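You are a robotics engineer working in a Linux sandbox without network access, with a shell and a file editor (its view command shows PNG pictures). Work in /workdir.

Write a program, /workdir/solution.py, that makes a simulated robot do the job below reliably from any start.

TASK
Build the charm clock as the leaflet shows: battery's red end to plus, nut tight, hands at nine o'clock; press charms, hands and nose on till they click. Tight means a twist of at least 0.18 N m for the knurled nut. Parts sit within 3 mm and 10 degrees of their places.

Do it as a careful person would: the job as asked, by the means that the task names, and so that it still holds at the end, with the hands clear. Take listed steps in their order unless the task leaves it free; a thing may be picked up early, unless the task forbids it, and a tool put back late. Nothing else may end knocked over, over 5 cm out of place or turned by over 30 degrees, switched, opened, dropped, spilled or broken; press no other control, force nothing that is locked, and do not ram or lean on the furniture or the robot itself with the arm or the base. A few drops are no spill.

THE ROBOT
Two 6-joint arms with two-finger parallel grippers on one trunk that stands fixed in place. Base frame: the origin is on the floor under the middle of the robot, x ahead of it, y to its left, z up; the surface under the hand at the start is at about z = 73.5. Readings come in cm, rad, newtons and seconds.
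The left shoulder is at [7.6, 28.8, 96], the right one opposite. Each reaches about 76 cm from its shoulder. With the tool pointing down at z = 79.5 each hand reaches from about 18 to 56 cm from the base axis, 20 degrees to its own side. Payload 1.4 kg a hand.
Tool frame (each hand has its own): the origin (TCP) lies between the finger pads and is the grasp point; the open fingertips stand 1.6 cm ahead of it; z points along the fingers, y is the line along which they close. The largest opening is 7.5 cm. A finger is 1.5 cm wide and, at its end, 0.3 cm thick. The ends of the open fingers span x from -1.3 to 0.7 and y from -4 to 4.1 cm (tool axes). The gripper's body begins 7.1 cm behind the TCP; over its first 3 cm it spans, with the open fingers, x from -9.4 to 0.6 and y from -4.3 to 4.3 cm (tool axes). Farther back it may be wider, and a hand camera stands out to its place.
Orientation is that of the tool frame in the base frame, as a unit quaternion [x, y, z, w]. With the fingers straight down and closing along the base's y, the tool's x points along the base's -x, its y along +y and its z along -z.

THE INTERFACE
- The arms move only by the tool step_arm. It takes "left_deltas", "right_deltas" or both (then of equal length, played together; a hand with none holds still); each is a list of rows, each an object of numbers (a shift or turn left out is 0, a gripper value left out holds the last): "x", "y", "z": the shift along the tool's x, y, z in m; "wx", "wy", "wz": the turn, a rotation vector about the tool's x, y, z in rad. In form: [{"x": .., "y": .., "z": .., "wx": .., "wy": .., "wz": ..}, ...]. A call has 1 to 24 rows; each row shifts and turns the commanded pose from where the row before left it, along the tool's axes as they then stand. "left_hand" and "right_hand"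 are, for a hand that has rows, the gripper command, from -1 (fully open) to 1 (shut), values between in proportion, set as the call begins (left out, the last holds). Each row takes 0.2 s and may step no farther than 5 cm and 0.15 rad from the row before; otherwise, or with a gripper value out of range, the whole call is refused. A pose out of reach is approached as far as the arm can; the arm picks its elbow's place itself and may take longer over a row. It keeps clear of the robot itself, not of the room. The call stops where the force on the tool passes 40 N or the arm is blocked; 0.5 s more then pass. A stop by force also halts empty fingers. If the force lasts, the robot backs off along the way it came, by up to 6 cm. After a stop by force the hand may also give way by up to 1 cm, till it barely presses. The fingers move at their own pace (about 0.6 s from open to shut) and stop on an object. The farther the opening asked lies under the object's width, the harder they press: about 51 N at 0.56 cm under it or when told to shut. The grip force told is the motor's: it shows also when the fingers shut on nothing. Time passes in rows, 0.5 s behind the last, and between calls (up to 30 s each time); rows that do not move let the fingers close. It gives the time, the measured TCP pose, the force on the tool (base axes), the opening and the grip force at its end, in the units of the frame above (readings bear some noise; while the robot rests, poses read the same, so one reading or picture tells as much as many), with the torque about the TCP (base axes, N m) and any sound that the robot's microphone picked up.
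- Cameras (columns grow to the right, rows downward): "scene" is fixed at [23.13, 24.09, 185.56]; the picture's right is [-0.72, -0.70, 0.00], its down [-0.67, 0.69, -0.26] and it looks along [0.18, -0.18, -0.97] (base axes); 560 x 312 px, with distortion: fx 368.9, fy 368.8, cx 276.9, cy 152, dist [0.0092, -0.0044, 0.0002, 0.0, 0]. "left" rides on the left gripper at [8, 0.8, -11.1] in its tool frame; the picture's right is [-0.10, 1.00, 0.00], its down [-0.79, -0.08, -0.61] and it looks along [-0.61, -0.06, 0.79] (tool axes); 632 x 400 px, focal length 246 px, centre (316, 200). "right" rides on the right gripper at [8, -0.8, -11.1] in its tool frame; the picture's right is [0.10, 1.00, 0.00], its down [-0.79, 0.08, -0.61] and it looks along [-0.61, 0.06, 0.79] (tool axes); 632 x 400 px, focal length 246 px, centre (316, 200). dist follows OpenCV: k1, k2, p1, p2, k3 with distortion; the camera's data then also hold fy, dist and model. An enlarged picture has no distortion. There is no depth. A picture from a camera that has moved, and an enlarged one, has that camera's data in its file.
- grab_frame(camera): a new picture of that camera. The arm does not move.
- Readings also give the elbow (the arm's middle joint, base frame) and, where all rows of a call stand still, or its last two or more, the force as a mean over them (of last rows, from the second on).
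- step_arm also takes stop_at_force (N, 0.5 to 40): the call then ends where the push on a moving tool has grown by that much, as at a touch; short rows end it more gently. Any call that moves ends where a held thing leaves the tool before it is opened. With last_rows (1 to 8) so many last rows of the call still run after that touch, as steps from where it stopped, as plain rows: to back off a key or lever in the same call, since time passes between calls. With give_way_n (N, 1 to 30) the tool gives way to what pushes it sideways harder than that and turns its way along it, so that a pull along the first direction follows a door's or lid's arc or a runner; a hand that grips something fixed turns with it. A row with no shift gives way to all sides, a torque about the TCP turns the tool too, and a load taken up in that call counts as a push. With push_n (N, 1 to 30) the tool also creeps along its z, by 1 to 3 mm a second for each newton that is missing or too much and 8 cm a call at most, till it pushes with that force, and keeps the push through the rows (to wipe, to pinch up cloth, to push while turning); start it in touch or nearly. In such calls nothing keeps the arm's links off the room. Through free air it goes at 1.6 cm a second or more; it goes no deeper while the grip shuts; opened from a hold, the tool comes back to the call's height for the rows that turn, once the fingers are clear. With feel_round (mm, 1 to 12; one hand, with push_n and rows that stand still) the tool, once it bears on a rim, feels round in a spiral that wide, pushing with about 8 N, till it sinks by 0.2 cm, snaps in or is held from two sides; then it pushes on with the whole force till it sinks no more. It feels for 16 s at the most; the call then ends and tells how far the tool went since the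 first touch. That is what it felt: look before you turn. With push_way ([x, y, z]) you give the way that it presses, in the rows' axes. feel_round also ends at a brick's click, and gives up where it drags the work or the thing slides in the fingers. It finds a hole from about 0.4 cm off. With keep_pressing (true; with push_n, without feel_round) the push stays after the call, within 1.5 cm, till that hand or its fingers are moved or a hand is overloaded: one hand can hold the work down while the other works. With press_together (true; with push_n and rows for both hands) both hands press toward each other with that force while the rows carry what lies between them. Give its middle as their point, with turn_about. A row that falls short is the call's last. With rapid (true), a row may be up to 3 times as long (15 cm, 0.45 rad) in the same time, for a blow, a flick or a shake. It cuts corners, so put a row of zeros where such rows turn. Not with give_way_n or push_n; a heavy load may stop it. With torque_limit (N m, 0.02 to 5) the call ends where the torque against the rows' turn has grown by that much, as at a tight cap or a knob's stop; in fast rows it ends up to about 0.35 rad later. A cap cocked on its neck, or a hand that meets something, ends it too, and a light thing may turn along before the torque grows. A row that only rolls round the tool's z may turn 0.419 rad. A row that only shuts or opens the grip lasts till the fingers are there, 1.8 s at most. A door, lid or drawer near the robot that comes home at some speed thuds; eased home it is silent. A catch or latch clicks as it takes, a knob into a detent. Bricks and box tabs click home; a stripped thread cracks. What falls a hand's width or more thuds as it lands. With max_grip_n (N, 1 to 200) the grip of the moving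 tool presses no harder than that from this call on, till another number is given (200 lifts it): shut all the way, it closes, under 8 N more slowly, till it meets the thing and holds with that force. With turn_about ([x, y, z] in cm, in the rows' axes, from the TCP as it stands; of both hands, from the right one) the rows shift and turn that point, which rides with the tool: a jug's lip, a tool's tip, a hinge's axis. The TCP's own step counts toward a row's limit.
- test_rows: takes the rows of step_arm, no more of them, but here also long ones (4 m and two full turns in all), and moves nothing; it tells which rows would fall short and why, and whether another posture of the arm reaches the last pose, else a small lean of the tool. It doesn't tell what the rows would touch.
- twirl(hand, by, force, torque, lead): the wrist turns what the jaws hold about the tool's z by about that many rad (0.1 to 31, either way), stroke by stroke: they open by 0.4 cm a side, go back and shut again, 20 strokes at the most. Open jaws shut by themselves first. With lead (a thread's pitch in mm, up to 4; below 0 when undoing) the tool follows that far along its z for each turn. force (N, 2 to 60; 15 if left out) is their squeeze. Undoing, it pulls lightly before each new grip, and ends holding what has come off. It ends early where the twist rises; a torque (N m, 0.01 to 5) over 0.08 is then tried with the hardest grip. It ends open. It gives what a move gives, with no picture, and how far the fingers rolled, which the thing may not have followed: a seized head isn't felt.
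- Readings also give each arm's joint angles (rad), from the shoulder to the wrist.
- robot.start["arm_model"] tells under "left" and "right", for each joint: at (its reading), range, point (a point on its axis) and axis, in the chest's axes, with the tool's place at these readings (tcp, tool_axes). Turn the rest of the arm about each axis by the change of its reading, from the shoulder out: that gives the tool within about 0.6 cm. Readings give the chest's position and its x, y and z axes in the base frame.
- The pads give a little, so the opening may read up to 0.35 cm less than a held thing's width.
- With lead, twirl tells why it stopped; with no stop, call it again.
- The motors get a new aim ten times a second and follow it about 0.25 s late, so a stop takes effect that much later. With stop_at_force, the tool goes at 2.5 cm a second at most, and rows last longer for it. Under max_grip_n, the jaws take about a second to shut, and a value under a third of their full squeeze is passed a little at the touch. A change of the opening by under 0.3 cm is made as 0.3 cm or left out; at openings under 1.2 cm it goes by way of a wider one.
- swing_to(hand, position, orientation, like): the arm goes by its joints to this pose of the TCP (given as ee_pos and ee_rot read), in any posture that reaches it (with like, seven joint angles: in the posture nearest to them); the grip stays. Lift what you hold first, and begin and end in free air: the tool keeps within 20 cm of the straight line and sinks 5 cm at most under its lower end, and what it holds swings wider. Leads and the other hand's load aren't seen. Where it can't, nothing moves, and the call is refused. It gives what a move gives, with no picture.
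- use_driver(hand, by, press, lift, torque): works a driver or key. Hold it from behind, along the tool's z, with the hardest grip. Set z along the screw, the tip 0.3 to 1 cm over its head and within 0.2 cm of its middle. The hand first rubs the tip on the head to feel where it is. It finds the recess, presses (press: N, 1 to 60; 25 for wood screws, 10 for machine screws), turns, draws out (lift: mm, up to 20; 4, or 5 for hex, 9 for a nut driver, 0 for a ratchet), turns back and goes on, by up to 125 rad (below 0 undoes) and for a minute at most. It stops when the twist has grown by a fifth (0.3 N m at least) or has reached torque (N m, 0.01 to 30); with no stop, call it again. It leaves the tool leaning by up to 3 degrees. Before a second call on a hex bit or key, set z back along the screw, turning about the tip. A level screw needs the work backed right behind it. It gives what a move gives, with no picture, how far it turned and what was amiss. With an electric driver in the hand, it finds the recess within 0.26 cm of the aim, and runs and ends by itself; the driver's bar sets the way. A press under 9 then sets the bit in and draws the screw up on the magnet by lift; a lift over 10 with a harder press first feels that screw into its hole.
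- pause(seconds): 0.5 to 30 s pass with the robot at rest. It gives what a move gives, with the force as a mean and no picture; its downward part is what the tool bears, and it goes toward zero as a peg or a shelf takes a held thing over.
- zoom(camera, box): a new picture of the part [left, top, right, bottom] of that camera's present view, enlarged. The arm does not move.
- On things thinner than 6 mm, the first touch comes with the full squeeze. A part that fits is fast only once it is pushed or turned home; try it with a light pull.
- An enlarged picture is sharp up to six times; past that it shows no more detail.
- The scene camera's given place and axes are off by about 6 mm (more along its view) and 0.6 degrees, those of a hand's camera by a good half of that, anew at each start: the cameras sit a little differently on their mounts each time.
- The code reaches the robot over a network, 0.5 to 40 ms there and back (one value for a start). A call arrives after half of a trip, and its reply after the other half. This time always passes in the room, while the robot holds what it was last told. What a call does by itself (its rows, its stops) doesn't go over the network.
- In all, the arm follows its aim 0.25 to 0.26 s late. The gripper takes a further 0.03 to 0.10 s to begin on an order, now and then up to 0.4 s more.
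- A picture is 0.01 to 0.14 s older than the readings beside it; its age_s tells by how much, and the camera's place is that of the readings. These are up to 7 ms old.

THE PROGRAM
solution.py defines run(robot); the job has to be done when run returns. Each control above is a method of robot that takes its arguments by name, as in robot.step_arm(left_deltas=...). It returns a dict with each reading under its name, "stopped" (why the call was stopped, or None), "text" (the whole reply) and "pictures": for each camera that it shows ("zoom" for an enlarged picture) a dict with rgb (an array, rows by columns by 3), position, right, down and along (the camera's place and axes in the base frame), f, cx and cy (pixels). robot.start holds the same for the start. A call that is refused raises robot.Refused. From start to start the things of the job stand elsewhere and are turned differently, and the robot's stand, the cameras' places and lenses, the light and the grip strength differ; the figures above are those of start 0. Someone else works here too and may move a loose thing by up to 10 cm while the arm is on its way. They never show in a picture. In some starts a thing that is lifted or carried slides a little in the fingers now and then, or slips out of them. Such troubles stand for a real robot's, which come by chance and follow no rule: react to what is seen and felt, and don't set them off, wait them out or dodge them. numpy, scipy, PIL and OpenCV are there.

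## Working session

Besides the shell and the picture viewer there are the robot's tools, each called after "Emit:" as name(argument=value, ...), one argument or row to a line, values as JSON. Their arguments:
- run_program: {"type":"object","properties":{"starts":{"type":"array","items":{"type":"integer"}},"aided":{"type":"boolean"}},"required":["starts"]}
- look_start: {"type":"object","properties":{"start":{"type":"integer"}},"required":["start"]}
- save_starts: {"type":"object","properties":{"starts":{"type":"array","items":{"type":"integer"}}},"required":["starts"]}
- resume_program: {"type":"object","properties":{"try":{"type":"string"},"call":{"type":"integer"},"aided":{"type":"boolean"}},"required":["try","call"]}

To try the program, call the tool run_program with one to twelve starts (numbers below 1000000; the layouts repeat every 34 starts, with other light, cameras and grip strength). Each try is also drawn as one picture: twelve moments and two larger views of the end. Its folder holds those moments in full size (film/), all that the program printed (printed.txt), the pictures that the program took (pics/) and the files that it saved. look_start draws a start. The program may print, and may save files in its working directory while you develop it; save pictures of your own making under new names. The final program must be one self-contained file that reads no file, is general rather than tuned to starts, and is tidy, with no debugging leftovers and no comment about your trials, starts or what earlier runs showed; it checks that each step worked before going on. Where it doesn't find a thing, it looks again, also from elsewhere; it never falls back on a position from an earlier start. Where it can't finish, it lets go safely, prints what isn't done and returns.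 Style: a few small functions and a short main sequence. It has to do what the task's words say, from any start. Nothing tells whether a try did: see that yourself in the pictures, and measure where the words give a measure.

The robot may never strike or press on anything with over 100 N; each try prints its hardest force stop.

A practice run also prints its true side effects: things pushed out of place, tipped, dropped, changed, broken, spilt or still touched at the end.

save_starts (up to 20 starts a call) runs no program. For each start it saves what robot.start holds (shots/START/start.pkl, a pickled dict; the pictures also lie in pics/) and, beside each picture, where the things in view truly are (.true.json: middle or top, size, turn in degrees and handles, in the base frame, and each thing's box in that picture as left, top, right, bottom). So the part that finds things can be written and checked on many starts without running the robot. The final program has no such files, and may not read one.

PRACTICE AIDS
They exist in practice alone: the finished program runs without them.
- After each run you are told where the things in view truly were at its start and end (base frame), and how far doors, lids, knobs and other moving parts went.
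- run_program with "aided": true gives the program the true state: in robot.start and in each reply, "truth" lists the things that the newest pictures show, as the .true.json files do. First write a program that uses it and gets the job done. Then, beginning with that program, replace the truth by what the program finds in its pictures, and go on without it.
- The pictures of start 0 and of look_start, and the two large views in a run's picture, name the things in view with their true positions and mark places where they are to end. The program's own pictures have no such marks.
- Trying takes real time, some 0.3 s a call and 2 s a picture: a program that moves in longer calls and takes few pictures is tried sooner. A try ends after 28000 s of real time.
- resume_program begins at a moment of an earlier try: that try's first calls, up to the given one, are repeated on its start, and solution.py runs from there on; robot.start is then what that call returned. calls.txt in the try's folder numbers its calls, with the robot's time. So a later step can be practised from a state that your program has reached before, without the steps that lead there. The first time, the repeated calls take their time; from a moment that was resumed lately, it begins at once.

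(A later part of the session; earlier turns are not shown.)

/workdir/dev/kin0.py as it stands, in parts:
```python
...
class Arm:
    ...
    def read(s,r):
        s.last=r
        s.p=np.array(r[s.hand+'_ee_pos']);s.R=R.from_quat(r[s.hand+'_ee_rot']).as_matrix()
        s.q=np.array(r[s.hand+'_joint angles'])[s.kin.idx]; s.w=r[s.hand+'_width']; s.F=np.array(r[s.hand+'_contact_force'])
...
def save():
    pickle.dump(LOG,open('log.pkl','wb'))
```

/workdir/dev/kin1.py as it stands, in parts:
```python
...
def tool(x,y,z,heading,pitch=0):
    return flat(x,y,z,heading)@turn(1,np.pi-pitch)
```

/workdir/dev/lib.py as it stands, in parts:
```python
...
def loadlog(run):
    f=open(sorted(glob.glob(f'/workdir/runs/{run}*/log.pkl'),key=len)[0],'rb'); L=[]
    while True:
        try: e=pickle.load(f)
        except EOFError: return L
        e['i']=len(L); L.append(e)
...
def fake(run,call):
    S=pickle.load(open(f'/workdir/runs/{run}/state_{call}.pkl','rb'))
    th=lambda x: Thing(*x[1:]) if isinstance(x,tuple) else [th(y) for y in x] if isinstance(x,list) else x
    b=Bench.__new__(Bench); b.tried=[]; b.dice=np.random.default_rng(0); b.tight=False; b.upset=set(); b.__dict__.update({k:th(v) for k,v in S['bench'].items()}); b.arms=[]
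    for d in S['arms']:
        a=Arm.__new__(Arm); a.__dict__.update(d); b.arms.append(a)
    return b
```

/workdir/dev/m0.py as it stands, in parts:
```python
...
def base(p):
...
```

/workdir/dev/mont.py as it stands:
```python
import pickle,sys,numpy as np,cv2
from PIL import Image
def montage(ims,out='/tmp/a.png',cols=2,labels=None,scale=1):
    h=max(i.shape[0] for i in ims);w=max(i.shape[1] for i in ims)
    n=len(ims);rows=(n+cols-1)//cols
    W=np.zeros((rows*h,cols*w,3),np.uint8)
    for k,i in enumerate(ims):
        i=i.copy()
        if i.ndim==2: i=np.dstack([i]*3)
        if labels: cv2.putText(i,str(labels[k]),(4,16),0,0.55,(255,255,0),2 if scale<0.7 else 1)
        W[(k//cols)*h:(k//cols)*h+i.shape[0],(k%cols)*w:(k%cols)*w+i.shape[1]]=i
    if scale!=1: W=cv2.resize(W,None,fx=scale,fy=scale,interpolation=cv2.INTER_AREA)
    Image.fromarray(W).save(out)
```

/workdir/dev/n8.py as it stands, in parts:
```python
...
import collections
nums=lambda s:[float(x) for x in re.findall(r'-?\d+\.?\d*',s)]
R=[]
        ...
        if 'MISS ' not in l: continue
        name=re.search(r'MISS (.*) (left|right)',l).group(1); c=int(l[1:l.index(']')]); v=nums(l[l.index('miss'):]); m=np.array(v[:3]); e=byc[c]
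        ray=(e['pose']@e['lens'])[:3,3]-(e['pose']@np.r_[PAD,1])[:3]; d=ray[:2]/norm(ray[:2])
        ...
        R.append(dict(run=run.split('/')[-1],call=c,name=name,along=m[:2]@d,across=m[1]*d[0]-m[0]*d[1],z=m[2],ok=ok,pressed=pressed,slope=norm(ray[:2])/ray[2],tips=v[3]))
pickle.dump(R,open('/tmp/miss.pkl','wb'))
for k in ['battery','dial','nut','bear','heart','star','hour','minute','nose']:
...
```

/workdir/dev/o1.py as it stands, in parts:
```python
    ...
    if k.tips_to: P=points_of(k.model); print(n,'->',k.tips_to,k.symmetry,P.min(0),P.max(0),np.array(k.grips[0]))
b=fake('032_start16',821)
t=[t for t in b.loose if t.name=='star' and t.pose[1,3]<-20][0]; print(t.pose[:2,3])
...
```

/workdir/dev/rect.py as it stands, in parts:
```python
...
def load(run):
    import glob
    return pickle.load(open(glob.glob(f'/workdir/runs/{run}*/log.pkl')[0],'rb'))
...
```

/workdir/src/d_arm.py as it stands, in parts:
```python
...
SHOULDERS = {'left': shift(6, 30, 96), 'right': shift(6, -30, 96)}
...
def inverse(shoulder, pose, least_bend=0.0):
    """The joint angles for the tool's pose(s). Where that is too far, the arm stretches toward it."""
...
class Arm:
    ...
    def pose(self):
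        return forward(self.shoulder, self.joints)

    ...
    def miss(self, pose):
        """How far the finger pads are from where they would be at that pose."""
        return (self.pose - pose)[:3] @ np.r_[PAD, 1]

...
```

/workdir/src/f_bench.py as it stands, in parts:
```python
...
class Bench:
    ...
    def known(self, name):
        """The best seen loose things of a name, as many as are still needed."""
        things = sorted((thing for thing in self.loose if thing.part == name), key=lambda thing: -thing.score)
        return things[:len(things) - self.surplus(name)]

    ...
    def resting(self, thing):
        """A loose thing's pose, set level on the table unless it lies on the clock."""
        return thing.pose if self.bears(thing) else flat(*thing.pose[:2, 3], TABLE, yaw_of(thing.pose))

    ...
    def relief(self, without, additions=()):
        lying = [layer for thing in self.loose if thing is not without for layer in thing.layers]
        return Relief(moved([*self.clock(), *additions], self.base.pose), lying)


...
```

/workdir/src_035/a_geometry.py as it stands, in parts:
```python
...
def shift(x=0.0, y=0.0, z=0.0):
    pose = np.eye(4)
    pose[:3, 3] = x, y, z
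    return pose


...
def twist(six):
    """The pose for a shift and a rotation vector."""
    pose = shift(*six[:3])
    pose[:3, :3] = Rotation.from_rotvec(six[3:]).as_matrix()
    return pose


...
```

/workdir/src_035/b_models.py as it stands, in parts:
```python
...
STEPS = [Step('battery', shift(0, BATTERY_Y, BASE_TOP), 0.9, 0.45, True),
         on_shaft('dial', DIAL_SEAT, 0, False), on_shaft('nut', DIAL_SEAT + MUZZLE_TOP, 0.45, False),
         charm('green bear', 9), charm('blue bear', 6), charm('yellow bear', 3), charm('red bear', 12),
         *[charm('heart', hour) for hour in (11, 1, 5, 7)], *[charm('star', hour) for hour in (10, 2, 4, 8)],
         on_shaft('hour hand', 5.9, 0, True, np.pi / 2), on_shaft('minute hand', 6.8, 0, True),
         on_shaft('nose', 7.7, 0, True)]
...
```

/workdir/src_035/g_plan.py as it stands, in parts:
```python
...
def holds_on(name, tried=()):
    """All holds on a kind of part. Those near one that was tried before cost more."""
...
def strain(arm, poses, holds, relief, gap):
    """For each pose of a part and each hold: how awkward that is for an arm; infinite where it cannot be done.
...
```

```bash
cd /workdir/dev; python - <<'EOF'
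from lib import *
L=loadlog('036_start9')
for e in L:
    if 159<=e['call']<=176 and e['kind']=='step':
        r=e['reply']; s=e['side']; R=np.array([[row.get(k,0) for k in ('x','y','z','wx','wy','wz')] for row in e['rows']])
        print(e['call'],s,r[s+'_ee_pos'],'sum rows',R.sum(0)*[100,100,100,57,57,57],len(R),'F',r[s+'_contact_force'],r['stopped'],np.degrees(e['reading']))
EOF
sed -n '/TROUBLE the dial does not/,$p' ../runs/036_start9/text.txt | cut -c1-200 | head -40
```

```text
159 left [39.73, 31.42, 79.25] sum rows [ 0.56  0.09 -4.32  0.32 -0.05  0.04] 6 F [0.2, 0.4, -2.5] None [ 13.11  33.65 108.25  44.71  -7.07  81.84]
160 left [50.88, 5.32, 86.72] sum rows [ 27.59 -10.55  -4.04  -0.21  -2.07  12.16] 15 F [1.5, -0.6, -1.0] None [-21.72  61.    39.69  80.67  -6.82 104.7 ]
162 left [50.53, 5.33, 84.71] sum rows [ 0.23  0.25  2.2  -1.46  0.28 -0.08] 9 F [-0.4, -0.1, -1.2] None [-21.79  61.85  42.65  78.22  -6.92 104.92]
163 left [50.32, 4.95, 83.76] sum rows [ 0.4   0.01  0.79 -0.12  0.54  0.29] 6 F [-1.2, 0.7, 0.7] None [-22.28  62.65  43.28  77.25  -6.95 105.39]
164 left [50.57, 5.14, 83.46] sum rows [-0.67 -0.61 -0.73  1.68  1.08 -0.16] 6 F [0.1, 0.2, -2.5] None [-22.12  62.47  44.43  75.81  -7.43 105.08]
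165 left [50.73, 5.07, 83.46] sum rows [-0.01 -0.03  0.14  0.15  0.05  0.12] 6 F [1.7, -1.5, -1.9] None [-22.12  62.35  44.67  75.19  -7.44 105.03]
166 left [50.7, 5.1, 83.28] sum rows [-0.04  0.05  0.22 -0.27 -0.06 -0.02] 6 F [0.8, -0.3, -1.8] None [-22.11  62.19  45.38  74.63  -7.44 105.04]
167 left [50.63, 5.4, 82.91] sum rows [-0.58  0.32  1.22 -1.28 -1.46 -0.27] 4 F [0.4, -0.8, -0.9] None [-21.82  62.04  46.51  73.94  -7.44 104.79]
168 left [50.62, 5.32, 82.93] sum rows [ 0.58 -0.35 -1.23  1.39  1.49  0.29] 4 F [-0.8, 0.3, -2.0] None [-21.81  62.42  45.81  74.43  -7.73 104.68]
169 left [51.63, 4.95, 86.89] sum rows [ 1.02 -1.31 -5.19  3.01  0.43  0.46] 8 F [2.3, -1.0, -1.7] None [-21.76  69.72  22.47  90.12  -7.78 104.65]
170 left [51.85, 4.84, 88.99] sum rows [ 0.02  0.78  0.47  1.36 -1.31  0.14] 5 F [-5.6, 2.1, -2.5] None [-21.84  57.25  41.92  77.24  -6.72 104.79]
172 left [50.34, 5.09, 83.9] sum rows [-0.62  1.51  5.22 -7.39 -1.23 -0.9 ] 13 F [2.4, -1.6, -1.6] None [-22.19  63.2   41.84  78.55  -6.74 105.36]
173 left [50.33, 5.2, 83.76] sum rows [-0.01 -0.46 -0.44  2.19  1.41  0.76] 6 F [1.6, -0.7, -0.3] None [-22.19  62.46  43.73  77.1   -7.28 104.88]
174 left [50.38, 5.25, 83.73] sum rows [-0.14 -0.18 -0.14  0.23  0.3  -0.92] 6 F [-1.5, 0.5, -2.0] None [-22.14  62.    44.69  76.33  -7.29 105.09]
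175 left [50.44, 5.33, 83.15] sum rows [-0.57  0.28  1.21 -1.2  -1.45 -0.26] 4 F [-0.2, -0.1, -0.5] None [-22.11  61.78  46.37  74.61  -7.14 105.18]
176 left [50.44, 5.2, 83.18] sum rows [ 0.57 -0.31 -1.22  1.3   1.48  0.28] 4 F [0.7, -0.7, -1.9] None [-22.11  61.96  46.03  74.8   -7.4  105.43]
[240] TROUBLE the dial does not go on
[242] held dial [0.89] [ 0.02  0.    0.01  0.15 -0.83  0.03] 4.33
[243] put [-0.07  0.26 -0.28] [-0.8, -0.7, -1.0]
[248] clock 0.91 [-0.27 -0.18  0.13  0.06  0.09  0.14] z 0.04
[248] route dial [25.93 22.26] 0.86 left final pitch 24.0 width 4.56
[250] hover dial 0.18 0.14 0.92 [-0.01 -0.05 -0.17] 0.05 z -0.17
[253]    round 0.93 by reading [-0.03 -0.07 -0.02] seen [-0.07 -0.05  0.19]
[257]    round 0.94 by reading [-0.14  0.04 -0.13] seen [-0.17  0.04 -0.11]
[260] gripped 4.51 4.56 [-0.07 -0.   -0.08] 54.2
[261] held dial [0.93] [-0.05 -0.01 -0.04 -0.15  0.04  0.05] 4.51
[261]    grasp error [-0.03  0.   -0.07] tips 0.83
[263]    >> stopped in row 4 (left hand): the held thing left the tool; the commanded pose is now the measured one
[263] TROUBLE the left arm met something
[266] large dial [0.06, 0.0]
[268] large dial [0.72]
[270] clock 0.92 [ 0.02 -0.02  0.01 -0.1   0.02 -0.  ] z 0.04
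[273] large dial [0.44]
[279] large dial [0.39]
[284] large dial []
[290] large dial []
[296] large dial []
[299] TROUBLE no dial is to be seen
[301] clock 0.93 [-0.04  0.02  0.    0.1   0.05 -0.01] z 0.05
[304] large dial [0.5]
[310] large dial [0.58]
[315] large dial [0.44]
[321] large dial []
[327] large dial []
[330] TROUBLE no dial is to be seen
[332] clock 0.93 [-0.03  0.03 -0.02 -0.03 -0.1   0.2 ] z 0.03
[335] large dial [0.45]
[340] large dial [0.38, 0.0]
[346] large dial [0.55]
[352] large dial [0.36]
[358] large dial [0.37]
[364] large dial []
[370] large dial []
[373] TROUBLE no dial is to be seen
[375] clock 0.93 [ 0.02  0.    0.03  0.14  0.04 -0.17] z 0.06
[378] large dial [0.0, 0.45]
```

View /workdir/runs/036_start9/film.png

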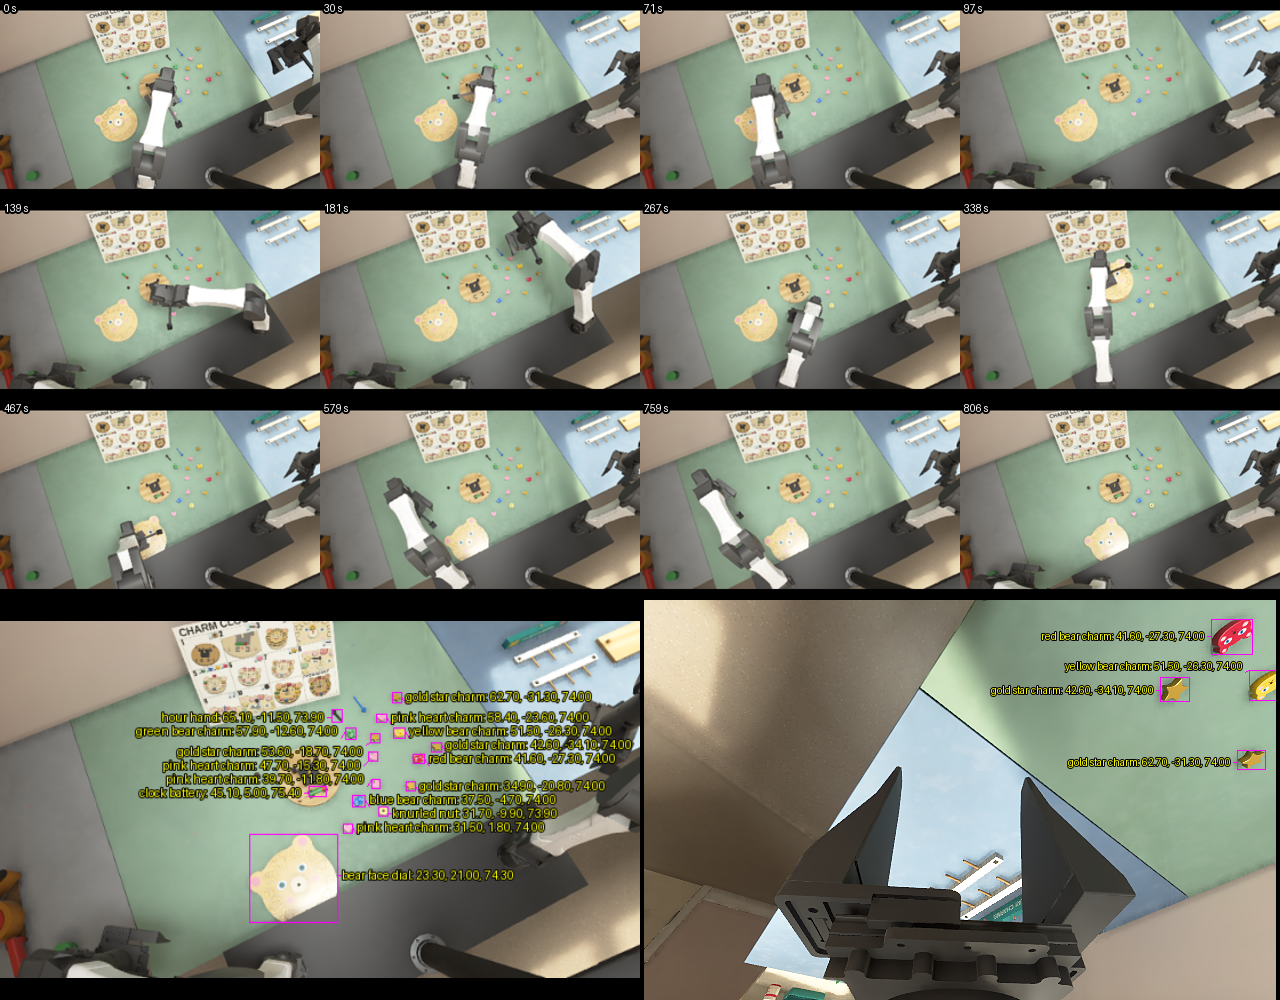

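```bash
cd /workdir/dev; cat > r4.py <<'EOF'
from lib import *
L=loadlog(sys.argv[1]); lo,hi=int(sys.argv[2]),int(sys.argv[3])
def P(r,s):
    p=shift(*r[s+'_ee_pos']); p[:3,:3]=Rotation.from_quat(r[s+'_ee_rot']).as_matrix(); return p
C={}
for e in L:
    if e['kind']!='step': continue
    r=e['reply']; s=e['side']
    if s not in C or r['stopped'] or 'now the measured' in r['text']: C[s]=P(r,s); fresh=True
    else:
        for row in e['rows']: C[s]=C[s]@twist(np.array([row.get(k,0) for k in ('x','y','z','wx','wy','wz')])*[100,100,100,1,1,1])
    if lo<=e['call']<=hi:
        q=inverse(SHOULDERS[s],P(r,s)); a=inverse(SHOULDERS[s],C[s])
        print(e['call'],s,'z',r[s+'_ee_pos'][2],'aim',(C[s][2,3]).round(2),'q',np.degrees(q).round(1),'lag mrad',((a-q)*1000).round(0),'F',r[s+'_contact_force'])
EOF
python r4.py 036_start9 156 202
```

```text
156 left z 75.89 aim 75.98 q [ 13.2  38.2 109.9  37.2  -7.1  81.8] lag mrad [11. -7.  4.  2. 10. -4.] F [-0.8, -1.0, 0.8]
157 left z 75.89 aim 75.98 q [ 13.2  38.3 109.8  37.2  -7.1  81.8] lag mrad [10. -7.  5.  1. 10. -3.] F [2.1, -0.3, 0.9]
159 left z 79.25 aim 80.33 q [ 13.3  33.7 108.3  44.7  -7.   81.9] lag mrad [  9. -31.  -8.   9.   8.  -3.] F [0.2, 0.4, -2.5]
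160 left z 86.72 aim 86.68 q [-21.9  61.   39.7  80.7  -6.8 104.7] lag mrad [ 4. -5. 10. -7.  7.  5.] F [1.5, -0.6, -1.0]
162 left z 84.71 aim 84.54 q [-21.9  61.9  42.7  78.2  -7.  105. ] lag mrad [-2.  1.  4. -9. -0.  7.] F [-0.4, -0.1, -1.2]
163 left z 83.76 aim 83.8 q [-22.4  62.6  43.3  77.2  -7.  105.4] lag mrad [  0.  -5.  11. -19. -10.   0.] F [-1.2, 0.7, 0.7]
164 left z 83.46 aim 84.4 q [-22.   62.5  44.4  75.8  -7.5 105. ] lag mrad [ 13. -31.  25. -30. -12.  -7.] F [0.1, 0.2, -2.5]
165 left z 83.46 aim 84.26 q [-22.   62.3  44.7  75.2  -7.5 105. ] lag mrad [ 13. -30.  30. -30. -12.  -8.] F [1.7, -1.5, -1.9]
166 left z 83.28 aim 84.04 q [-22.   62.2  45.4  74.6  -7.5 105.1] lag mrad [ 13. -22.  17. -19. -12. -10.] F [0.8, -0.3, -1.8]
167 left z 82.91 aim 82.78 q [-21.7  62.   46.5  73.9  -7.5 104.8] lag mrad [ 8. -1.  6. -6.  7. -3.] F [0.4, -0.8, -0.9]
168 left z 82.93 aim 84.05 q [-21.7  62.4  45.8  74.4  -7.8 104.6] lag mrad [  8. -27.   9. -17.  -7.  -2.] F [-0.8, 0.3, -2.0]
169 left z 86.89 aim 89.28 q [-21.6  69.7  22.5  90.1  -7.8 104.6] lag mrad [  6. -84.  73. -72.   0.  -2.] F [2.3, -1.0, -1.7]
170 left z 88.99 aim 88.81 q [-22.   57.3  41.9  77.2  -6.7 104.8] lag mrad [-2.  5. -4.  1.  9.  9.] F [-5.6, 2.1, -2.5]
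172 left z 83.9 aim 83.59 q [-22.3  63.2  41.8  78.6  -6.8 105.4] lag mrad [ 1.  9. -5.  3. -3.  3.] F [2.4, -1.6, -1.6]
173 left z 83.76 aim 83.98 q [-22.1  62.5  43.7  77.1  -7.3 104.9] lag mrad [  4. -19.  29. -40.  -7.  -3.] F [1.6, -0.7, -0.3]
174 left z 83.73 aim 84.1 q [-22.   62.   44.7  76.3  -7.3 105.1] lag mrad [  8. -15.  16. -32. -10.   4.] F [-1.5, 0.5, -2.0]
175 left z 83.15 aim 82.85 q [-22.   61.8  46.4  74.6  -7.1 105.2] lag mrad [ 7.  7. -3. -2.  4.  3.] F [-0.2, -0.1, -0.5]
176 left z 83.18 aim 84.11 q [-22.   62.   46.   74.8  -7.5 105.5] lag mrad [  8. -14.  -7.  -7.  -8.  -2.] F [0.7, -0.7, -1.9]
177 left z 86.75 aim 88.78 q [-21.9  68.6  24.8  89.1  -7.5 105.4] lag mrad [  6. -58.  35. -36.  -3.  -1.] F [3.9, -1.5, -1.4]
178 left z 88.7 aim 88.61 q [-21.9  57.9  41.4  78.4  -7.4 105.1] lag mrad [ 5.  6. -6.  3. -4. -7.] F [-3.6, 1.2, -2.7]
180 left z 84.37 aim 83.39 q [-22.   61.8  43.7  78.1  -7.7 104.7] lag mrad [  7.  10.  21. -22.  -0.  -4.] F [-1.1, 0.9, 2.3]
181 left z 84.33 aim 83.89 q [-22.   60.6  46.1  76.3  -7.6 104.9] lag mrad [  6.  -8.  27. -43.  21.   7.] F [0.7, 0.9, 2.5]
182 left z 84.28 aim 82.71 q [-22.   60.6  46.1  76.3  -7.4 105. ] lag mrad [  6.  16.  26. -42.  23.   8.] F [-0.7, 1.0, 4.4]
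183 left z 84.24 aim 81.51 q [-22.   60.5  46.5  76.1  -7.3 105. ] lag mrad [  6.  37.  29. -38.  40.   9.] F [-0.8, 0.0, 7.5]
184 left z 84.28 aim 82.72 q [-22.   60.7  46.1  76.3  -7.6 104.9] lag mrad [  5.  15.  27. -44.  25.   9.] F [-0.8, 0.6, 4.6]
185 left z 86.7 aim 88.18 q [-21.9  67.2  27.7  89.3  -6.5 105.3] lag mrad [  4. -78.  92. -64.   7.   3.] F [3.9, -1.4, -0.1]
186 left z 87.84 aim 88.11 q [-22.   57.4  44.1  77.6  -6.9 105. ] lag mrad [  3.   4. -17.  -1.  -5.  -5.] F [-5.1, 2.1, -3.1]
188 left z 83.93 aim 84.05 q [-22.2  65.9  36.6  81.1  -7.4 104.9] lag mrad [  1. -12.  20. -17.  -7.   6.] F [-1.1, 0.3, -1.6]
189 left z 82.85 aim 84.18 q [-22.4  63.6  43.6  75.6  -7.7 105.2] lag mrad [ -1. -36.  20. -22.  -5.   6.] F [1.5, -1.1, -2.3]
190 left z 82.77 aim 83.12 q [-22.4  62.9  45.   74.5  -7.4 105.2] lag mrad [ -3. -22.  26. -38.  13.   6.] F [1.5, -0.1, 0.7]
191 left z 82.72 aim 81.69 q [-22.5  63.1  44.9  74.6  -7.2 105.4] lag mrad [ -3.   4.  31. -54.  10.   3.] F [-0.2, 2.4, 2.2]
192 left z 80.58 aim 80.43 q [-22.7  64.5  46.7  72.1  -6.  105.6] lag mrad [  2.  -2.   8. -10.   9.  -1.] F [-0.7, -0.8, -1.4]
193 left z 80.69 aim 81.7 q [-22.7  64.8  45.8  72.4  -6.1 105.7] lag mrad [  2. -27.  15. -21.  -8.  -2.] F [-0.8, 1.4, -1.9]
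194 left z 88.77 aim 90.22 q [-22.7  65.5  26.3  85.7  -6.5 105.6] lag mrad [  1. -56.  56. -39.  -0.  -1.] F [2.9, -0.7, -1.7]
195 left z 86.32 aim 86.82 q [-21.9  60.5  41.6  79.6  -7.2 105.1] lag mrad [12. -8. -2. -9. -7. -7.] F [-3.9, 1.2, -2.1]
197 left z 84.32 aim 83.99 q [-21.4  62.5  42.4  78.2  -7.7 104.6] lag mrad [  9.  -3.  20. -22.  -4.  -5.] F [-4.8, 1.1, -0.5]
198 left z 84.26 aim 83.32 q [-21.8  60.7  46.   75.8  -7.6 104.9] lag mrad [  1.   8.  18. -33.  17.   4.] F [0.2, 0.4, 4.5]
199 left z 83.65 aim 82.13 q [-22.   61.6  45.6  75.5  -7.2 105. ] lag mrad [ -1.  17.  24. -42.  15.  -6.] F [-2.3, 2.2, 4.5]
200 left z 83.64 aim 81.72 q [-21.9  61.4  46.1  75.3  -7.5 104.8] lag mrad [ -3.  21.  35. -46.   2.  -6.] F [0.1, 1.0, 5.2]
201 left z 83.64 aim 81.46 q [-21.9  61.7  45.6  75.5  -7.5 104.6] lag mrad [ -3.  22.  45. -51.   2.  -4.] F [-2.3, 2.4, 5.1]
202 left z 83.61 aim 80.24 q [-22.   61.6  45.8  75.5  -7.3 104.6] lag mrad [ -3.  42.  49. -49.  19.  -4.] F [-3.6, 2.9, 8.4]
```

```bash
cd /workdir/dev; cat > r5.py <<'EOF'
from lib import *
def P(r,s):
    p=shift(*r[s+'_ee_pos']); p[:3,:3]=Rotation.from_quat(r[s+'_ee_rot']).as_matrix(); return p
out=[]
for run in sorted(glob.glob('/workdir/runs/036_start*')):
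    L=loadlog(run.split('/')[-1]); C={}; last={}
    for e in L:
        if e['kind']!='step': continue
        r=e['reply']; s=e['side']; q=inverse(SHOULDERS[s],P(r,s))
        if s not in C or r['stopped'] or 'now the measured' in r['text'] or 'reach' in r['text']: C[s]=P(r,s); last[s]=q; continue
        before=inverse(SHOULDERS[s],C[s])
        for row in e['rows']: C[s]=C[s]@twist(np.array([row.get(k,0) for k in ('x','y','z','wx','wy','wz')])*[100,100,100,1,1,1])
        a=inverse(SHOULDERS[s],C[s])
        out.append(np.r_[int(run.split('start')[1]),e['call'],s=='left',q,a-q,q-last[s],a-before,r[s+'_contact_force'],r[s+'_width'],P(r,s)[2,3],len(e['rows'])]); last[s]=q
np.save('/tmp/lag.npy',np.array(out))
EOF
python r5.py; python - <<'EOF'
import numpy as np
np.set_printoptions(precision=0,suppress=True,linewidth=170)
A=np.load('/tmp/lag.npy'); q,lag,dq=A[:,3:9],A[:,9:15],A[:,15:21]; F=A[:,27:30]; n=A[:,32]
free=(abs(F[:,2])<3.5)&(n<14)
for j in (1,2,3):
  print('joint',j)
  for lo,hi in ((20,35),(35,45),(45,55),(55,70),(70,90),(90,130),(130,170)):
    sel=free&(np.degrees(q[:,2])>lo)&(np.degrees(q[:,2])<=hi)
    print(lo,hi,[(int((s:=sel&(sg*dq[:,j]>0.004)&(sg*dq[:,j]<0.3)).sum()),np.percentile(lag[s,j]*1000,[10,50,90]) if s.any() else 0) for sg in (1,-1)])
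EOF
```

```text
joint 1
20 35 [(59, array([-57.,  12.,  40.])), (54, array([-30.,   2.,  29.]))]
35 45 [(198, array([-17.,  16.,  46.])), (159, array([-48., -19.,  20.]))]
45 55 [(416, array([-13.,   6.,  29.])), (294, array([-45., -22.,  16.]))]
55 70 [(901, array([-3., 11., 32.])), (431, array([-33., -19.,   8.]))]
70 90 [(438, array([-5., 10., 27.])), (254, array([-34., -18.,   6.]))]
90 130 [(414, array([-6., 10., 29.])), (330, array([-30., -15.,   5.]))]
130 170 [(85, array([-4., 10., 33.])), (51, array([-28., -12.,  11.]))]
joint 2
20 35 [(24, array([-57., -28.,   8.])), (81, array([-74., -22.,  49.]))]
35 45 [(185, array([-55.,  -3.,  41.])), (208, array([-50.,  -3.,  44.]))]
45 55 [(429, array([-39.,   7.,  45.])), (395, array([-36.,   1.,  38.]))]
55 70 [(907, array([-18.,   6.,  25.])), (565, array([-30.,  -2.,  18.]))]
70 90 [(452, array([-16.,   6.,  24.])), (246, array([-21.,  -3.,  17.]))]
90 130 [(416, array([-10.,   7.,  22.])), (253, array([-22.,  -7.,  10.]))]
130 170 [(71, array([-12.,   4.,  24.])), (55, array([-21.,  -7.,   6.]))]
joint 3
20 35 [(82, array([-39.,   7.,  36.])), (33, array([-17.,  13.,  31.]))]
35 45 [(158, array([-28.,   2.,  30.])), (239, array([-32.,  -4.,  23.]))]
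45 55 [(324, array([-21.,  -2.,  23.])), (549, array([-29.,  -9.,  21.]))]
55 70 [(534, array([-16.,   1.,  18.])), (1086, array([-22.,  -7.,   9.]))]
70 90 [(267, array([-15.,   1.,  15.])), (608, array([-21.,  -5.,   7.]))]
90 130 [(349, array([-14.,   2.,  15.])), (499, array([-25.,  -8.,   4.]))]
130 170 [(62, array([-16.,   2.,  20.])), (91, array([-27., -10.,   4.]))]
```

```bash
cd /workdir/dev; python - <<'EOF'
import numpy as np
np.set_printoptions(precision=0,suppress=True,linewidth=170)
A=np.load('/tmp/lag.npy'); q,lag,dq,da=A[:,3:9],A[:,9:15],A[:,15:21],A[:,21:27]; F=A[:,27:30]; n=A[:,32]
free=(abs(F[:,2])<3.5)&(n<14)
for j in (1,2,3):
  print('joint',j)
  for lo,hi in ((20,35),(35,45),(45,55),(55,70),(70,90),(90,130),(130,170)):
    sel=free&(np.degrees(q[:,2])>lo)&(np.degrees(q[:,2])<=hi)
    print(lo,hi,[(int((s:=sel&(sg*dq[:,j]>0.03)&(sg*dq[:,j]<0.3)).sum()),np.percentile(lag[s,j]*1000,[10,25,50,75,90]) if s.any() else 0) for sg in (1,-1)])
# per start, elbow lag for big moves at large bend
for st in np.unique(A[:,0]):
  for side in (0,1):
    sel=free&(A[:,0]==st)&(A[:,2]==side)&(np.degrees(q[:,2])>65)
    print(int(st),side,[[np.percentile(lag[s,j]*1000,[20,50,80]) if (s:=sel&(sg*dq[:,j]>0.03)).any() else 0 for sg in (1,-1)] for j in (1,2)])
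EOF
```

```text
joint 1
20 35 [(33, array([-78., -44.,  12.,  26.,  38.])), (33, array([-22., -16.,   0.,  14.,  22.]))]
35 45 [(85, array([-11.,  -2.,  16.,  37.,  46.])), (104, array([-48., -41., -19.,   2.,  13.]))]
45 55 [(142, array([-8., -2.,  9., 18., 26.])), (178, array([-45., -37., -25., -16.,   4.]))]
55 70 [(277, array([-2.,  4., 11., 18., 32.])), (343, array([-34., -27., -20., -13.,   2.]))]
70 90 [(142, array([-7.,  1., 10., 18., 32.])), (172, array([-34., -26., -19., -14.,   1.]))]
90 130 [(256, array([-3.,  4., 10., 17., 28.])), (278, array([-30., -24., -16.,  -6.,   3.]))]
130 170 [(77, array([-4.,  3., 10., 25., 34.])), (51, array([-28., -19., -12.,   0.,  11.]))]
joint 2
20 35 [(14, array([-62., -51., -28.,  -7.,   8.])), (60, array([-83., -59., -30.,  -3.,  20.]))]
35 45 [(94, array([-59., -32.,  -3.,  28.,  43.])), (117, array([-49., -26.,  12.,  34.,  45.]))]
45 55 [(173, array([-34., -14.,   7.,  25.,  40.])), (203, array([-36., -14.,   2.,  18.,  27.]))]
55 70 [(350, array([-18.,  -3.,   8.,  17.,  27.])), (330, array([-30., -16.,  -3.,   7.,  17.]))]
70 90 [(119, array([-16.,  -1.,   9.,  17.,  25.])), (149, array([-21., -14.,  -3.,   6.,  16.]))]
90 130 [(145, array([-9., -2.,  9., 16., 24.])), (156, array([-20., -13.,  -7.,   0.,   8.]))]
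130 170 [(30, array([-14.,  -8.,   2.,   9.,  25.])), (32, array([-21., -12.,  -6.,  -0.,   6.]))]
joint 3
20 35 [(63, array([-39., -12.,  10.,  25.,  39.])), (22, array([-19., -11.,  12.,  21.,  29.]))]
35 45 [(125, array([-29., -14.,   1.,  17.,  31.])), (141, array([-28., -17.,  -2.,  11.,  23.]))]
45 55 [(236, array([-18., -10.,  -0.,  10.,  23.])), (285, array([-30., -21., -10.,   1.,  15.]))]
55 70 [(376, array([-12.,  -5.,   3.,  12.,  19.])), (553, array([-22., -16.,  -8.,  -0.,   8.]))]
70 90 [(162, array([-12.,  -4.,   4.,  10.,  16.])), (270, array([-21., -15.,  -6.,   0.,   6.]))]
90 130 [(262, array([-13.,  -5.,   3.,   9.,  15.])), (300, array([-26., -16.,  -8.,  -2.,   3.]))]
130 170 [(52, array([-6., -1.,  3.,  9., 20.])), (75, array([-27., -19., -11.,  -3.,   3.]))]
1 0 [[array([ 6.,  8., 12.]), array([-21., -16.,  -2.])], [array([-3.,  5.,  8.]), array([-15., -10.,  -3.])]]
1 1 [[array([ 6.,  8., 10.]), array([-26., -20., -12.])], [array([ 5., 11., 21.]), array([-10.,  -4.,   7.])]]
3 0 [[array([31., 34., 38.]), array([-2.,  5.,  9.])], [array([-9., -6.,  6.]), array([-23., -15.,  -6.])]]
3 1 [[array([ 5., 11., 14.]), array([-28., -19., -14.])], [array([ 6., 12., 19.]), array([-9., -1.,  4.])]]
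6 0 [[array([18., 24., 33.]), array([-14.,  -7.,   2.])], [array([-12.,  -7.,   2.]), array([-36., -16., -12.])]]
6 1 [[array([ 4.,  8., 11.]), array([-28., -21., -17.])], [array([ 8., 15., 23.]), array([-10.,   1.,   8.])]]
7 0 [[array([25., 28., 34.]), array([-0.,  2.,  9.])], [array([-15.,  -5.,   6.]), array([-33., -27., -18.])]]
7 1 [[array([ 2.,  7., 16.]), array([-23., -18., -10.])], [array([-3.,  8., 15.]), array([-20., -10.,   0.])]]
9 0 [[array([ 8., 12., 17.]), array([-16., -11.,  -8.])], [array([-9., -6.,  4.]), array([-25., -14., -11.])]]
9 1 [[array([ 4.,  8., 11.]), array([-22., -14.,  -9.])], [array([-0.,  9., 16.]), array([-13.,  -9.,  -4.])]]
10 0 [[array([30., 33., 35.]), array([ 1.,  8., 11.])], [array([-11.,  -9.,   8.]), array([-22., -15., -13.])]]
10 1 [[array([-11.,   7.,  13.]), array([-28., -21., -12.])], [array([ 2.,  9., 21.]), array([-9., -1.,  5.])]]
11 0 [[array([3., 6., 8.]), array([-22., -21., -17.])], [array([-4.,  4., 15.]), array([-9., -8., -1.])]]
11 1 [[array([-6.,  6., 15.]), array([-37., -28., -16.])], [array([-4., 14., 25.]), array([-19.,  10.,  24.])]]
13 0 [[array([17., 27., 32.]), array([-17., -14.,  -9.])], [array([18., 25., 28.]), array([ 7.,  8., 10.])]]
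13 1 [[array([-4., -0.,  8.]), array([-33., -26., -16.])], [array([ 5., 12., 18.]), array([-15.,  -3.,   9.])]]
14 0 [[array([ 1., 27., 32.]), array([-32.,  -5.,   4.])], [array([-14.,  13.,  21.]), array([-19.,   5.,   8.])]]
14 1 [[array([ 7.,  9., 15.]), array([-29., -16., -10.])], [array([-1.,  2., 11.]), array([-12.,  -9.,  -3.])]]
15 0 [[array([ 4.,  9., 14.]), array([-25., -21., -12.])], [array([13., 23., 38.]), array([ 1., 10., 29.])]]
15 1 [[array([-2., 11., 19.]), array([-29., -16., -10.])], [array([ 6., 11., 15.]), array([-9., -2.,  5.])]]
16 0 [[array([10., 15., 20.]), array([-16., -12.,  -6.])], [array([-1.,  4., 11.]), array([-17., -13., -11.])]]
16 1 [[array([-6.,  3.,  9.]), array([-28., -22., -18.])], [array([ 9., 18., 36.]), array([-4.,  6., 16.])]]
17 0 [[array([-7., 10., 16.]), array([-25., -17., -12.])], [array([ 5., 19., 36.]), array([-9.,  4., 11.])]]
17 1 [[array([-2.,  7., 11.]), array([-36., -22., -16.])], [array([-15.,   2.,  13.]), array([-22.,  -5.,   3.])]]
```

```bash
cd /workdir/dev; cat > r6.py <<'EOF'
from lib import *
nums=lambda s:[float(x) for x in re.findall(r'-?\d+\.?\d*',s)]
R=[]
for run in sorted(sum([glob.glob(f'/workdir/runs/{p}_start*') for p in sys.argv[1:]],[])):
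    T=open(run+'/text.txt').read().split('\n'); L=loadlog(run.split('/')[-1]); byc={e['call']:e for e in L}
    for i,l in enumerate(T):
        if 'MISS ' not in l: continue
        name=re.search(r'MISS (.*) (left|right)',l).group(1); c=int(l[1:l.index(']')]); v=nums(l[l.index('miss'):]); m=np.array(v[:3]); e=byc[c]
        nxt=[x for x in T[i+1:i+8] if 'press' not in x and '>>' not in x][:2]
        ok=any('truth' in x for x in nxt)
        if run.endswith('032_start16') and c>821: continue
        R.append(dict(run=run.split('/')[-1],call=c,name=name,ok=ok,m=m,elbow=np.degrees(e['reading'][2]),wrist=np.degrees(e['reading'][3]),pitch=np.degrees(np.arcsin(-e['pose'][2,0])),side=e['side']))
pickle.dump(R,open('/tmp/miss.pkl','wb'))
for k in [('battery',),('dial',),('nut',),('bear','heart','star'),('hour','minute'),('nose',)]:
    S=[r for r in R if any(x in r['name'] for x in k)]
    print(k,'elbow',[(lo,sum(r['ok'] for r in s),len(s)) for lo,hi in ((0,45),(45,52),(52,60),(60,70),(70,90),(90,180)) for s in [[r for r in S if lo<=r['elbow']<hi]]])
    print('   pitch',[(lo,sum(r['ok'] for r in s),len(s)) for lo,hi in ((-40,-10),(-10,3),(3,15),(15,27),(27,39),(39,90)) for s in [[r for r in S if lo<=r['pitch']<hi]]])
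EOF
python r6.py 032 036
```

```text
('battery',) elbow [(0, 0, 0), (45, 0, 0), (52, 1, 1), (60, 1, 1), (70, 10, 10), (90, 12, 12)]
   pitch [(-40, 0, 0), (-10, 4, 4), (3, 19, 19), (15, 1, 1), (27, 0, 0), (39, 0, 0)]
('dial',) elbow [(0, 0, 3), (45, 0, 13), (52, 7, 14), (60, 8, 13), (70, 6, 8), (90, 2, 2)]
   pitch [(-40, 0, 0), (-10, 21, 50), (3, 2, 3), (15, 0, 0), (27, 0, 0), (39, 0, 0)]
('nut',) elbow [(0, 0, 0), (45, 0, 0), (52, 14, 17), (60, 12, 16), (70, 12, 15), (90, 5, 5)]
   pitch [(-40, 1, 1), (-10, 25, 29), (3, 10, 10), (15, 5, 11), (27, 2, 2), (39, 0, 0)]
('bear', 'heart', 'star') elbow [(0, 4, 13), (45, 18, 26), (52, 49, 80), (60, 94, 145), (70, 64, 89), (90, 34, 49)]
   pitch [(-40, 2, 11), (-10, 119, 167), (3, 61, 99), (15, 70, 99), (27, 10, 25), (39, 1, 1)]
('hour', 'minute') elbow [(0, 0, 0), (45, 0, 0), (52, 6, 10), (60, 20, 24), (70, 13, 18), (90, 2, 3)]
   pitch [(-40, 0, 0), (-10, 12, 15), (3, 15, 17), (15, 8, 14), (27, 6, 9), (39, 0, 0)]
('nose',) elbow [(0, 0, 0), (45, 1, 1), (52, 6, 12), (60, 7, 10), (70, 4, 5), (90, 2, 2)]
   pitch [(-40, 0, 0), (-10, 8, 15), (3, 1, 2), (15, 8, 10), (27, 3, 3), (39, 0, 0)]
```

```bash
cd /workdir/dev; cat > r7.py <<'EOF'
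from lib import *
b=fake('036_start9',148)
t=b.known('dial')[0]; goal=b.base.pose@STEPS[1].place; relief=b.relief(t); holds=holds_on('dial'); arm=b.arms[0]
s1=strain(arm,[b.resting(t)],holds,relief,1.0)[0]; s2=strain(arm,[goal],holds,relief,0.4)[0]; c=np.array([h.cost for h in holds])
for i in np.argsort(s1+s2+2*c)[:14]:
    h=holds[i]; print(round(s1[i],2),round(s2[i],2),round(c[i],2),'pitch',round(np.degrees(np.arcsin(-h.tool[2,0]))),np.degrees(inverse(arm.shoulder,goal@h.tool)).round(),np.degrees(inverse(arm.shoulder,shift(z=6.7)@goal@h.tool)).round())
EOF
python r7.py
```

```text
0.0 0.42 0.07 pitch -6 [-22.  65.  50.  64.  -6. 112.] [-22.  63.  38.  77.  -6. 112.]
0.0 0.22 0.21 pitch 18 [-28.  62.  54.  47.  -1.  -2.] [-28.  60.  43.  60.  -1.  -2.]
0.0 0.25 0.21 pitch 18 [-29.  62.  53.  48.   4.  13.] [-29.  60.  42.  61.   4.  13.]
0.0 0.26 0.21 pitch 18 [-28.  62.  53.  48.  -6. -16.] [-28.  60.  42.  62.  -6. -16.]
0.0 0.29 0.2 pitch -12 [-20.  62.  56.  58. -12. 111.] [-20.  59.  48.  70. -12. 111.]
0.0 0.35 0.21 pitch 18 [-29.  63.  51.  50.   8.  28.] [-29.  62.  39.  64.   8.  28.]
0.0 0.39 0.21 pitch 18 [-28.  64.  50.  51. -10. -31.] [-28.  62.  38.  65. -10. -31.]
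0.0 0.0 0.41 pitch 24 [-29.  55.  68.  34.   5.  13.] [-29.  51.  60.  46.   5.  13.]
0.0 0.0 0.41 pitch 24 [-26.  57.  64.  39. -13. -31.] [-26.  53.  55.  52. -14. -31.]
0.0 0.0 0.41 pitch 24 [-30.  57.  65.  38.  11.  28.] [-30.  53.  56.  50.  11.  28.]
0.0 0.0 0.41 pitch 24 [-28.  55.  69.  33.  -1.  -1.] [-28.  50.  61.  45.  -1.  -2.]
0.0 0.0 0.41 pitch 24 [-27.  55.  68.  35.  -8. -16.] [-27.  51.  59.  47.  -8. -16.]
0.0 0.0 0.41 pitch 24 [-31.  59.  59.  45.  16.  43.] [-31.  56.  50.  57.  16.  43.]
0.0 0.05 0.41 pitch 24 [-26.  60.  58.  47. -18. -47.] [-26.  57.  48.  59. -18. -47.]
```

```bash
cd /workdir/dev; python - <<'EOF'
import pickle,numpy as np
np.set_printoptions(precision=1,suppress=True,linewidth=170)
R=pickle.load(open('/tmp/miss.pkl','rb'))
for k in ('dial','nut','hour','minute','nose'):
    print(k)
    for r in R:
        if k in r['name'] and not r['ok'] and not (k=='dial' and r['run']=='036_start9'): print('  ',r['run'],r['call'],r['m'],round(r['elbow']),round(r['pitch']))
EOF
```

```text
dial
   032_start16 135 [-3.   1.4 50.7] 80 0
   032_start17 241 [ 2.9 -0.7 45.4] 52 12
   032_start3 147 [-0.1 -0.3 44.9] 57 -1
   032_start3 156 [ 1.  -1.3 51. ] 57 0
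   032_start3 164 [-3.4  2.1 50.9] 59 -1
   032_start3 174 [ 2.1 -0.9 45.2] 56 -1
   032_start4 174 [ 0.5 -3.2 51.1] 60 0
   036_start10 253 [-0.5 -3.4 51.3] 69 1
   036_start11 175 [ 2.4 -3.  51.8] 47 0
   036_start11 185 [-1.9  1.3 44.4] 48 0
   036_start11 194 [-2.8  0.5 51.7] 50 0
   036_start11 204 [-1.   1.3 50.9] 45 0
   036_start11 214 [-0.6  3.2 45.1] 50 0
   036_start11 224 [-0.1 -3.2 51.8] 46 0
   036_start16 140 [ 1.4 -0.4  8.7] 86 0
   036_start6 148 [-0.4 -2.8 50.7] 60 1
   036_start6 156 [-1.9 -1.3 50.8] 60 1
   036_start6 164 [-2.6  0.8 50.9] 62 1
   036_start6 173 [ 1.6 -3.7 52. ] 58 1
   036_start6 181 [-1.   4.1 51.2] 61 0
   036_start6 190 [-2.8 -4.1 51.1] 59 1
nut
   032_start15 1400 [-0.9  1.2 13.7] 78 -1
   032_start15 1411 [-2.  -0.6 13.1] 77 -1
   032_start15 1421 [ 2.1 -0.5 11.2] 77 -1
   032_start4 247 [ 3.  -4.8 35.4] 67 0
   032_start6 1011 [1.  0.6 8.7] 55 18
   036_start11 1271 [ 1.5  0.2 17. ] 59 19
   036_start11 1281 [ 1.  -0.8 17.1] 60 19
   036_start11 1292 [ 0.7  3.4 17.1] 60 19
   036_start11 1302 [-0.3 -1.  17.1] 60 19
   036_start17 1408 [0.8 0.5 9.8] 68 20
hour
   032_start14 1017 [ 0.3  2.4 26.3] 79 31
   032_start14 1027 [-1.   2.7  9.9] 81 31
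   032_start15 1338 [-0.1 -0.6 21.6] 95 30
   032_start18 1017 [ 3.1 -2.9 22.9] 56 12
   032_start4 929 [-0.5  0.3  8.5] 61 6
minute
   032_start15 1400 [-0.9  1.2 13.7] 78 -1
   032_start15 1411 [-2.  -0.6 13.1] 77 -1
   032_start15 1421 [ 2.1 -0.5 11.2] 77 -1
   032_start6 1011 [1.  0.6 8.7] 55 18
   036_start11 1271 [ 1.5  0.2 17. ] 59 19
   036_start11 1281 [ 1.  -0.8 17.1] 60 19
   036_start11 1292 [ 0.7  3.4 17.1] 60 19
   036_start11 1302 [-0.3 -1.  17.1] 60 19
   036_start17 1408 [0.8 0.5 9.8] 68 20
nose
   032_start18 1120 [6.8 2.7 4.2] 61 -6
   032_start18 1134 [ 1.3 -1.8  4.7] 63 -6
   032_start19 1115 [ 3.4 -3.1  5.8] 77 -7
   032_start8 992 [ 1.4 -1.8  4.8] 57 13
   036_start11 1352 [ 3.2 -3.2  5.4] 69 25
   036_start16 1830 [2.3 3.1 5.4] 56 25
   036_start17 1448 [ 0.3 -0.8  5.9] 54 -6
   036_start17 1458 [ 0.3 -0.4  6. ] 54 -6
   036_start17 1469 [ 2.8 -0.   6. ] 53 -6
   036_start17 1480 [ 0.2 -1.3  6.2] 55 -5
```

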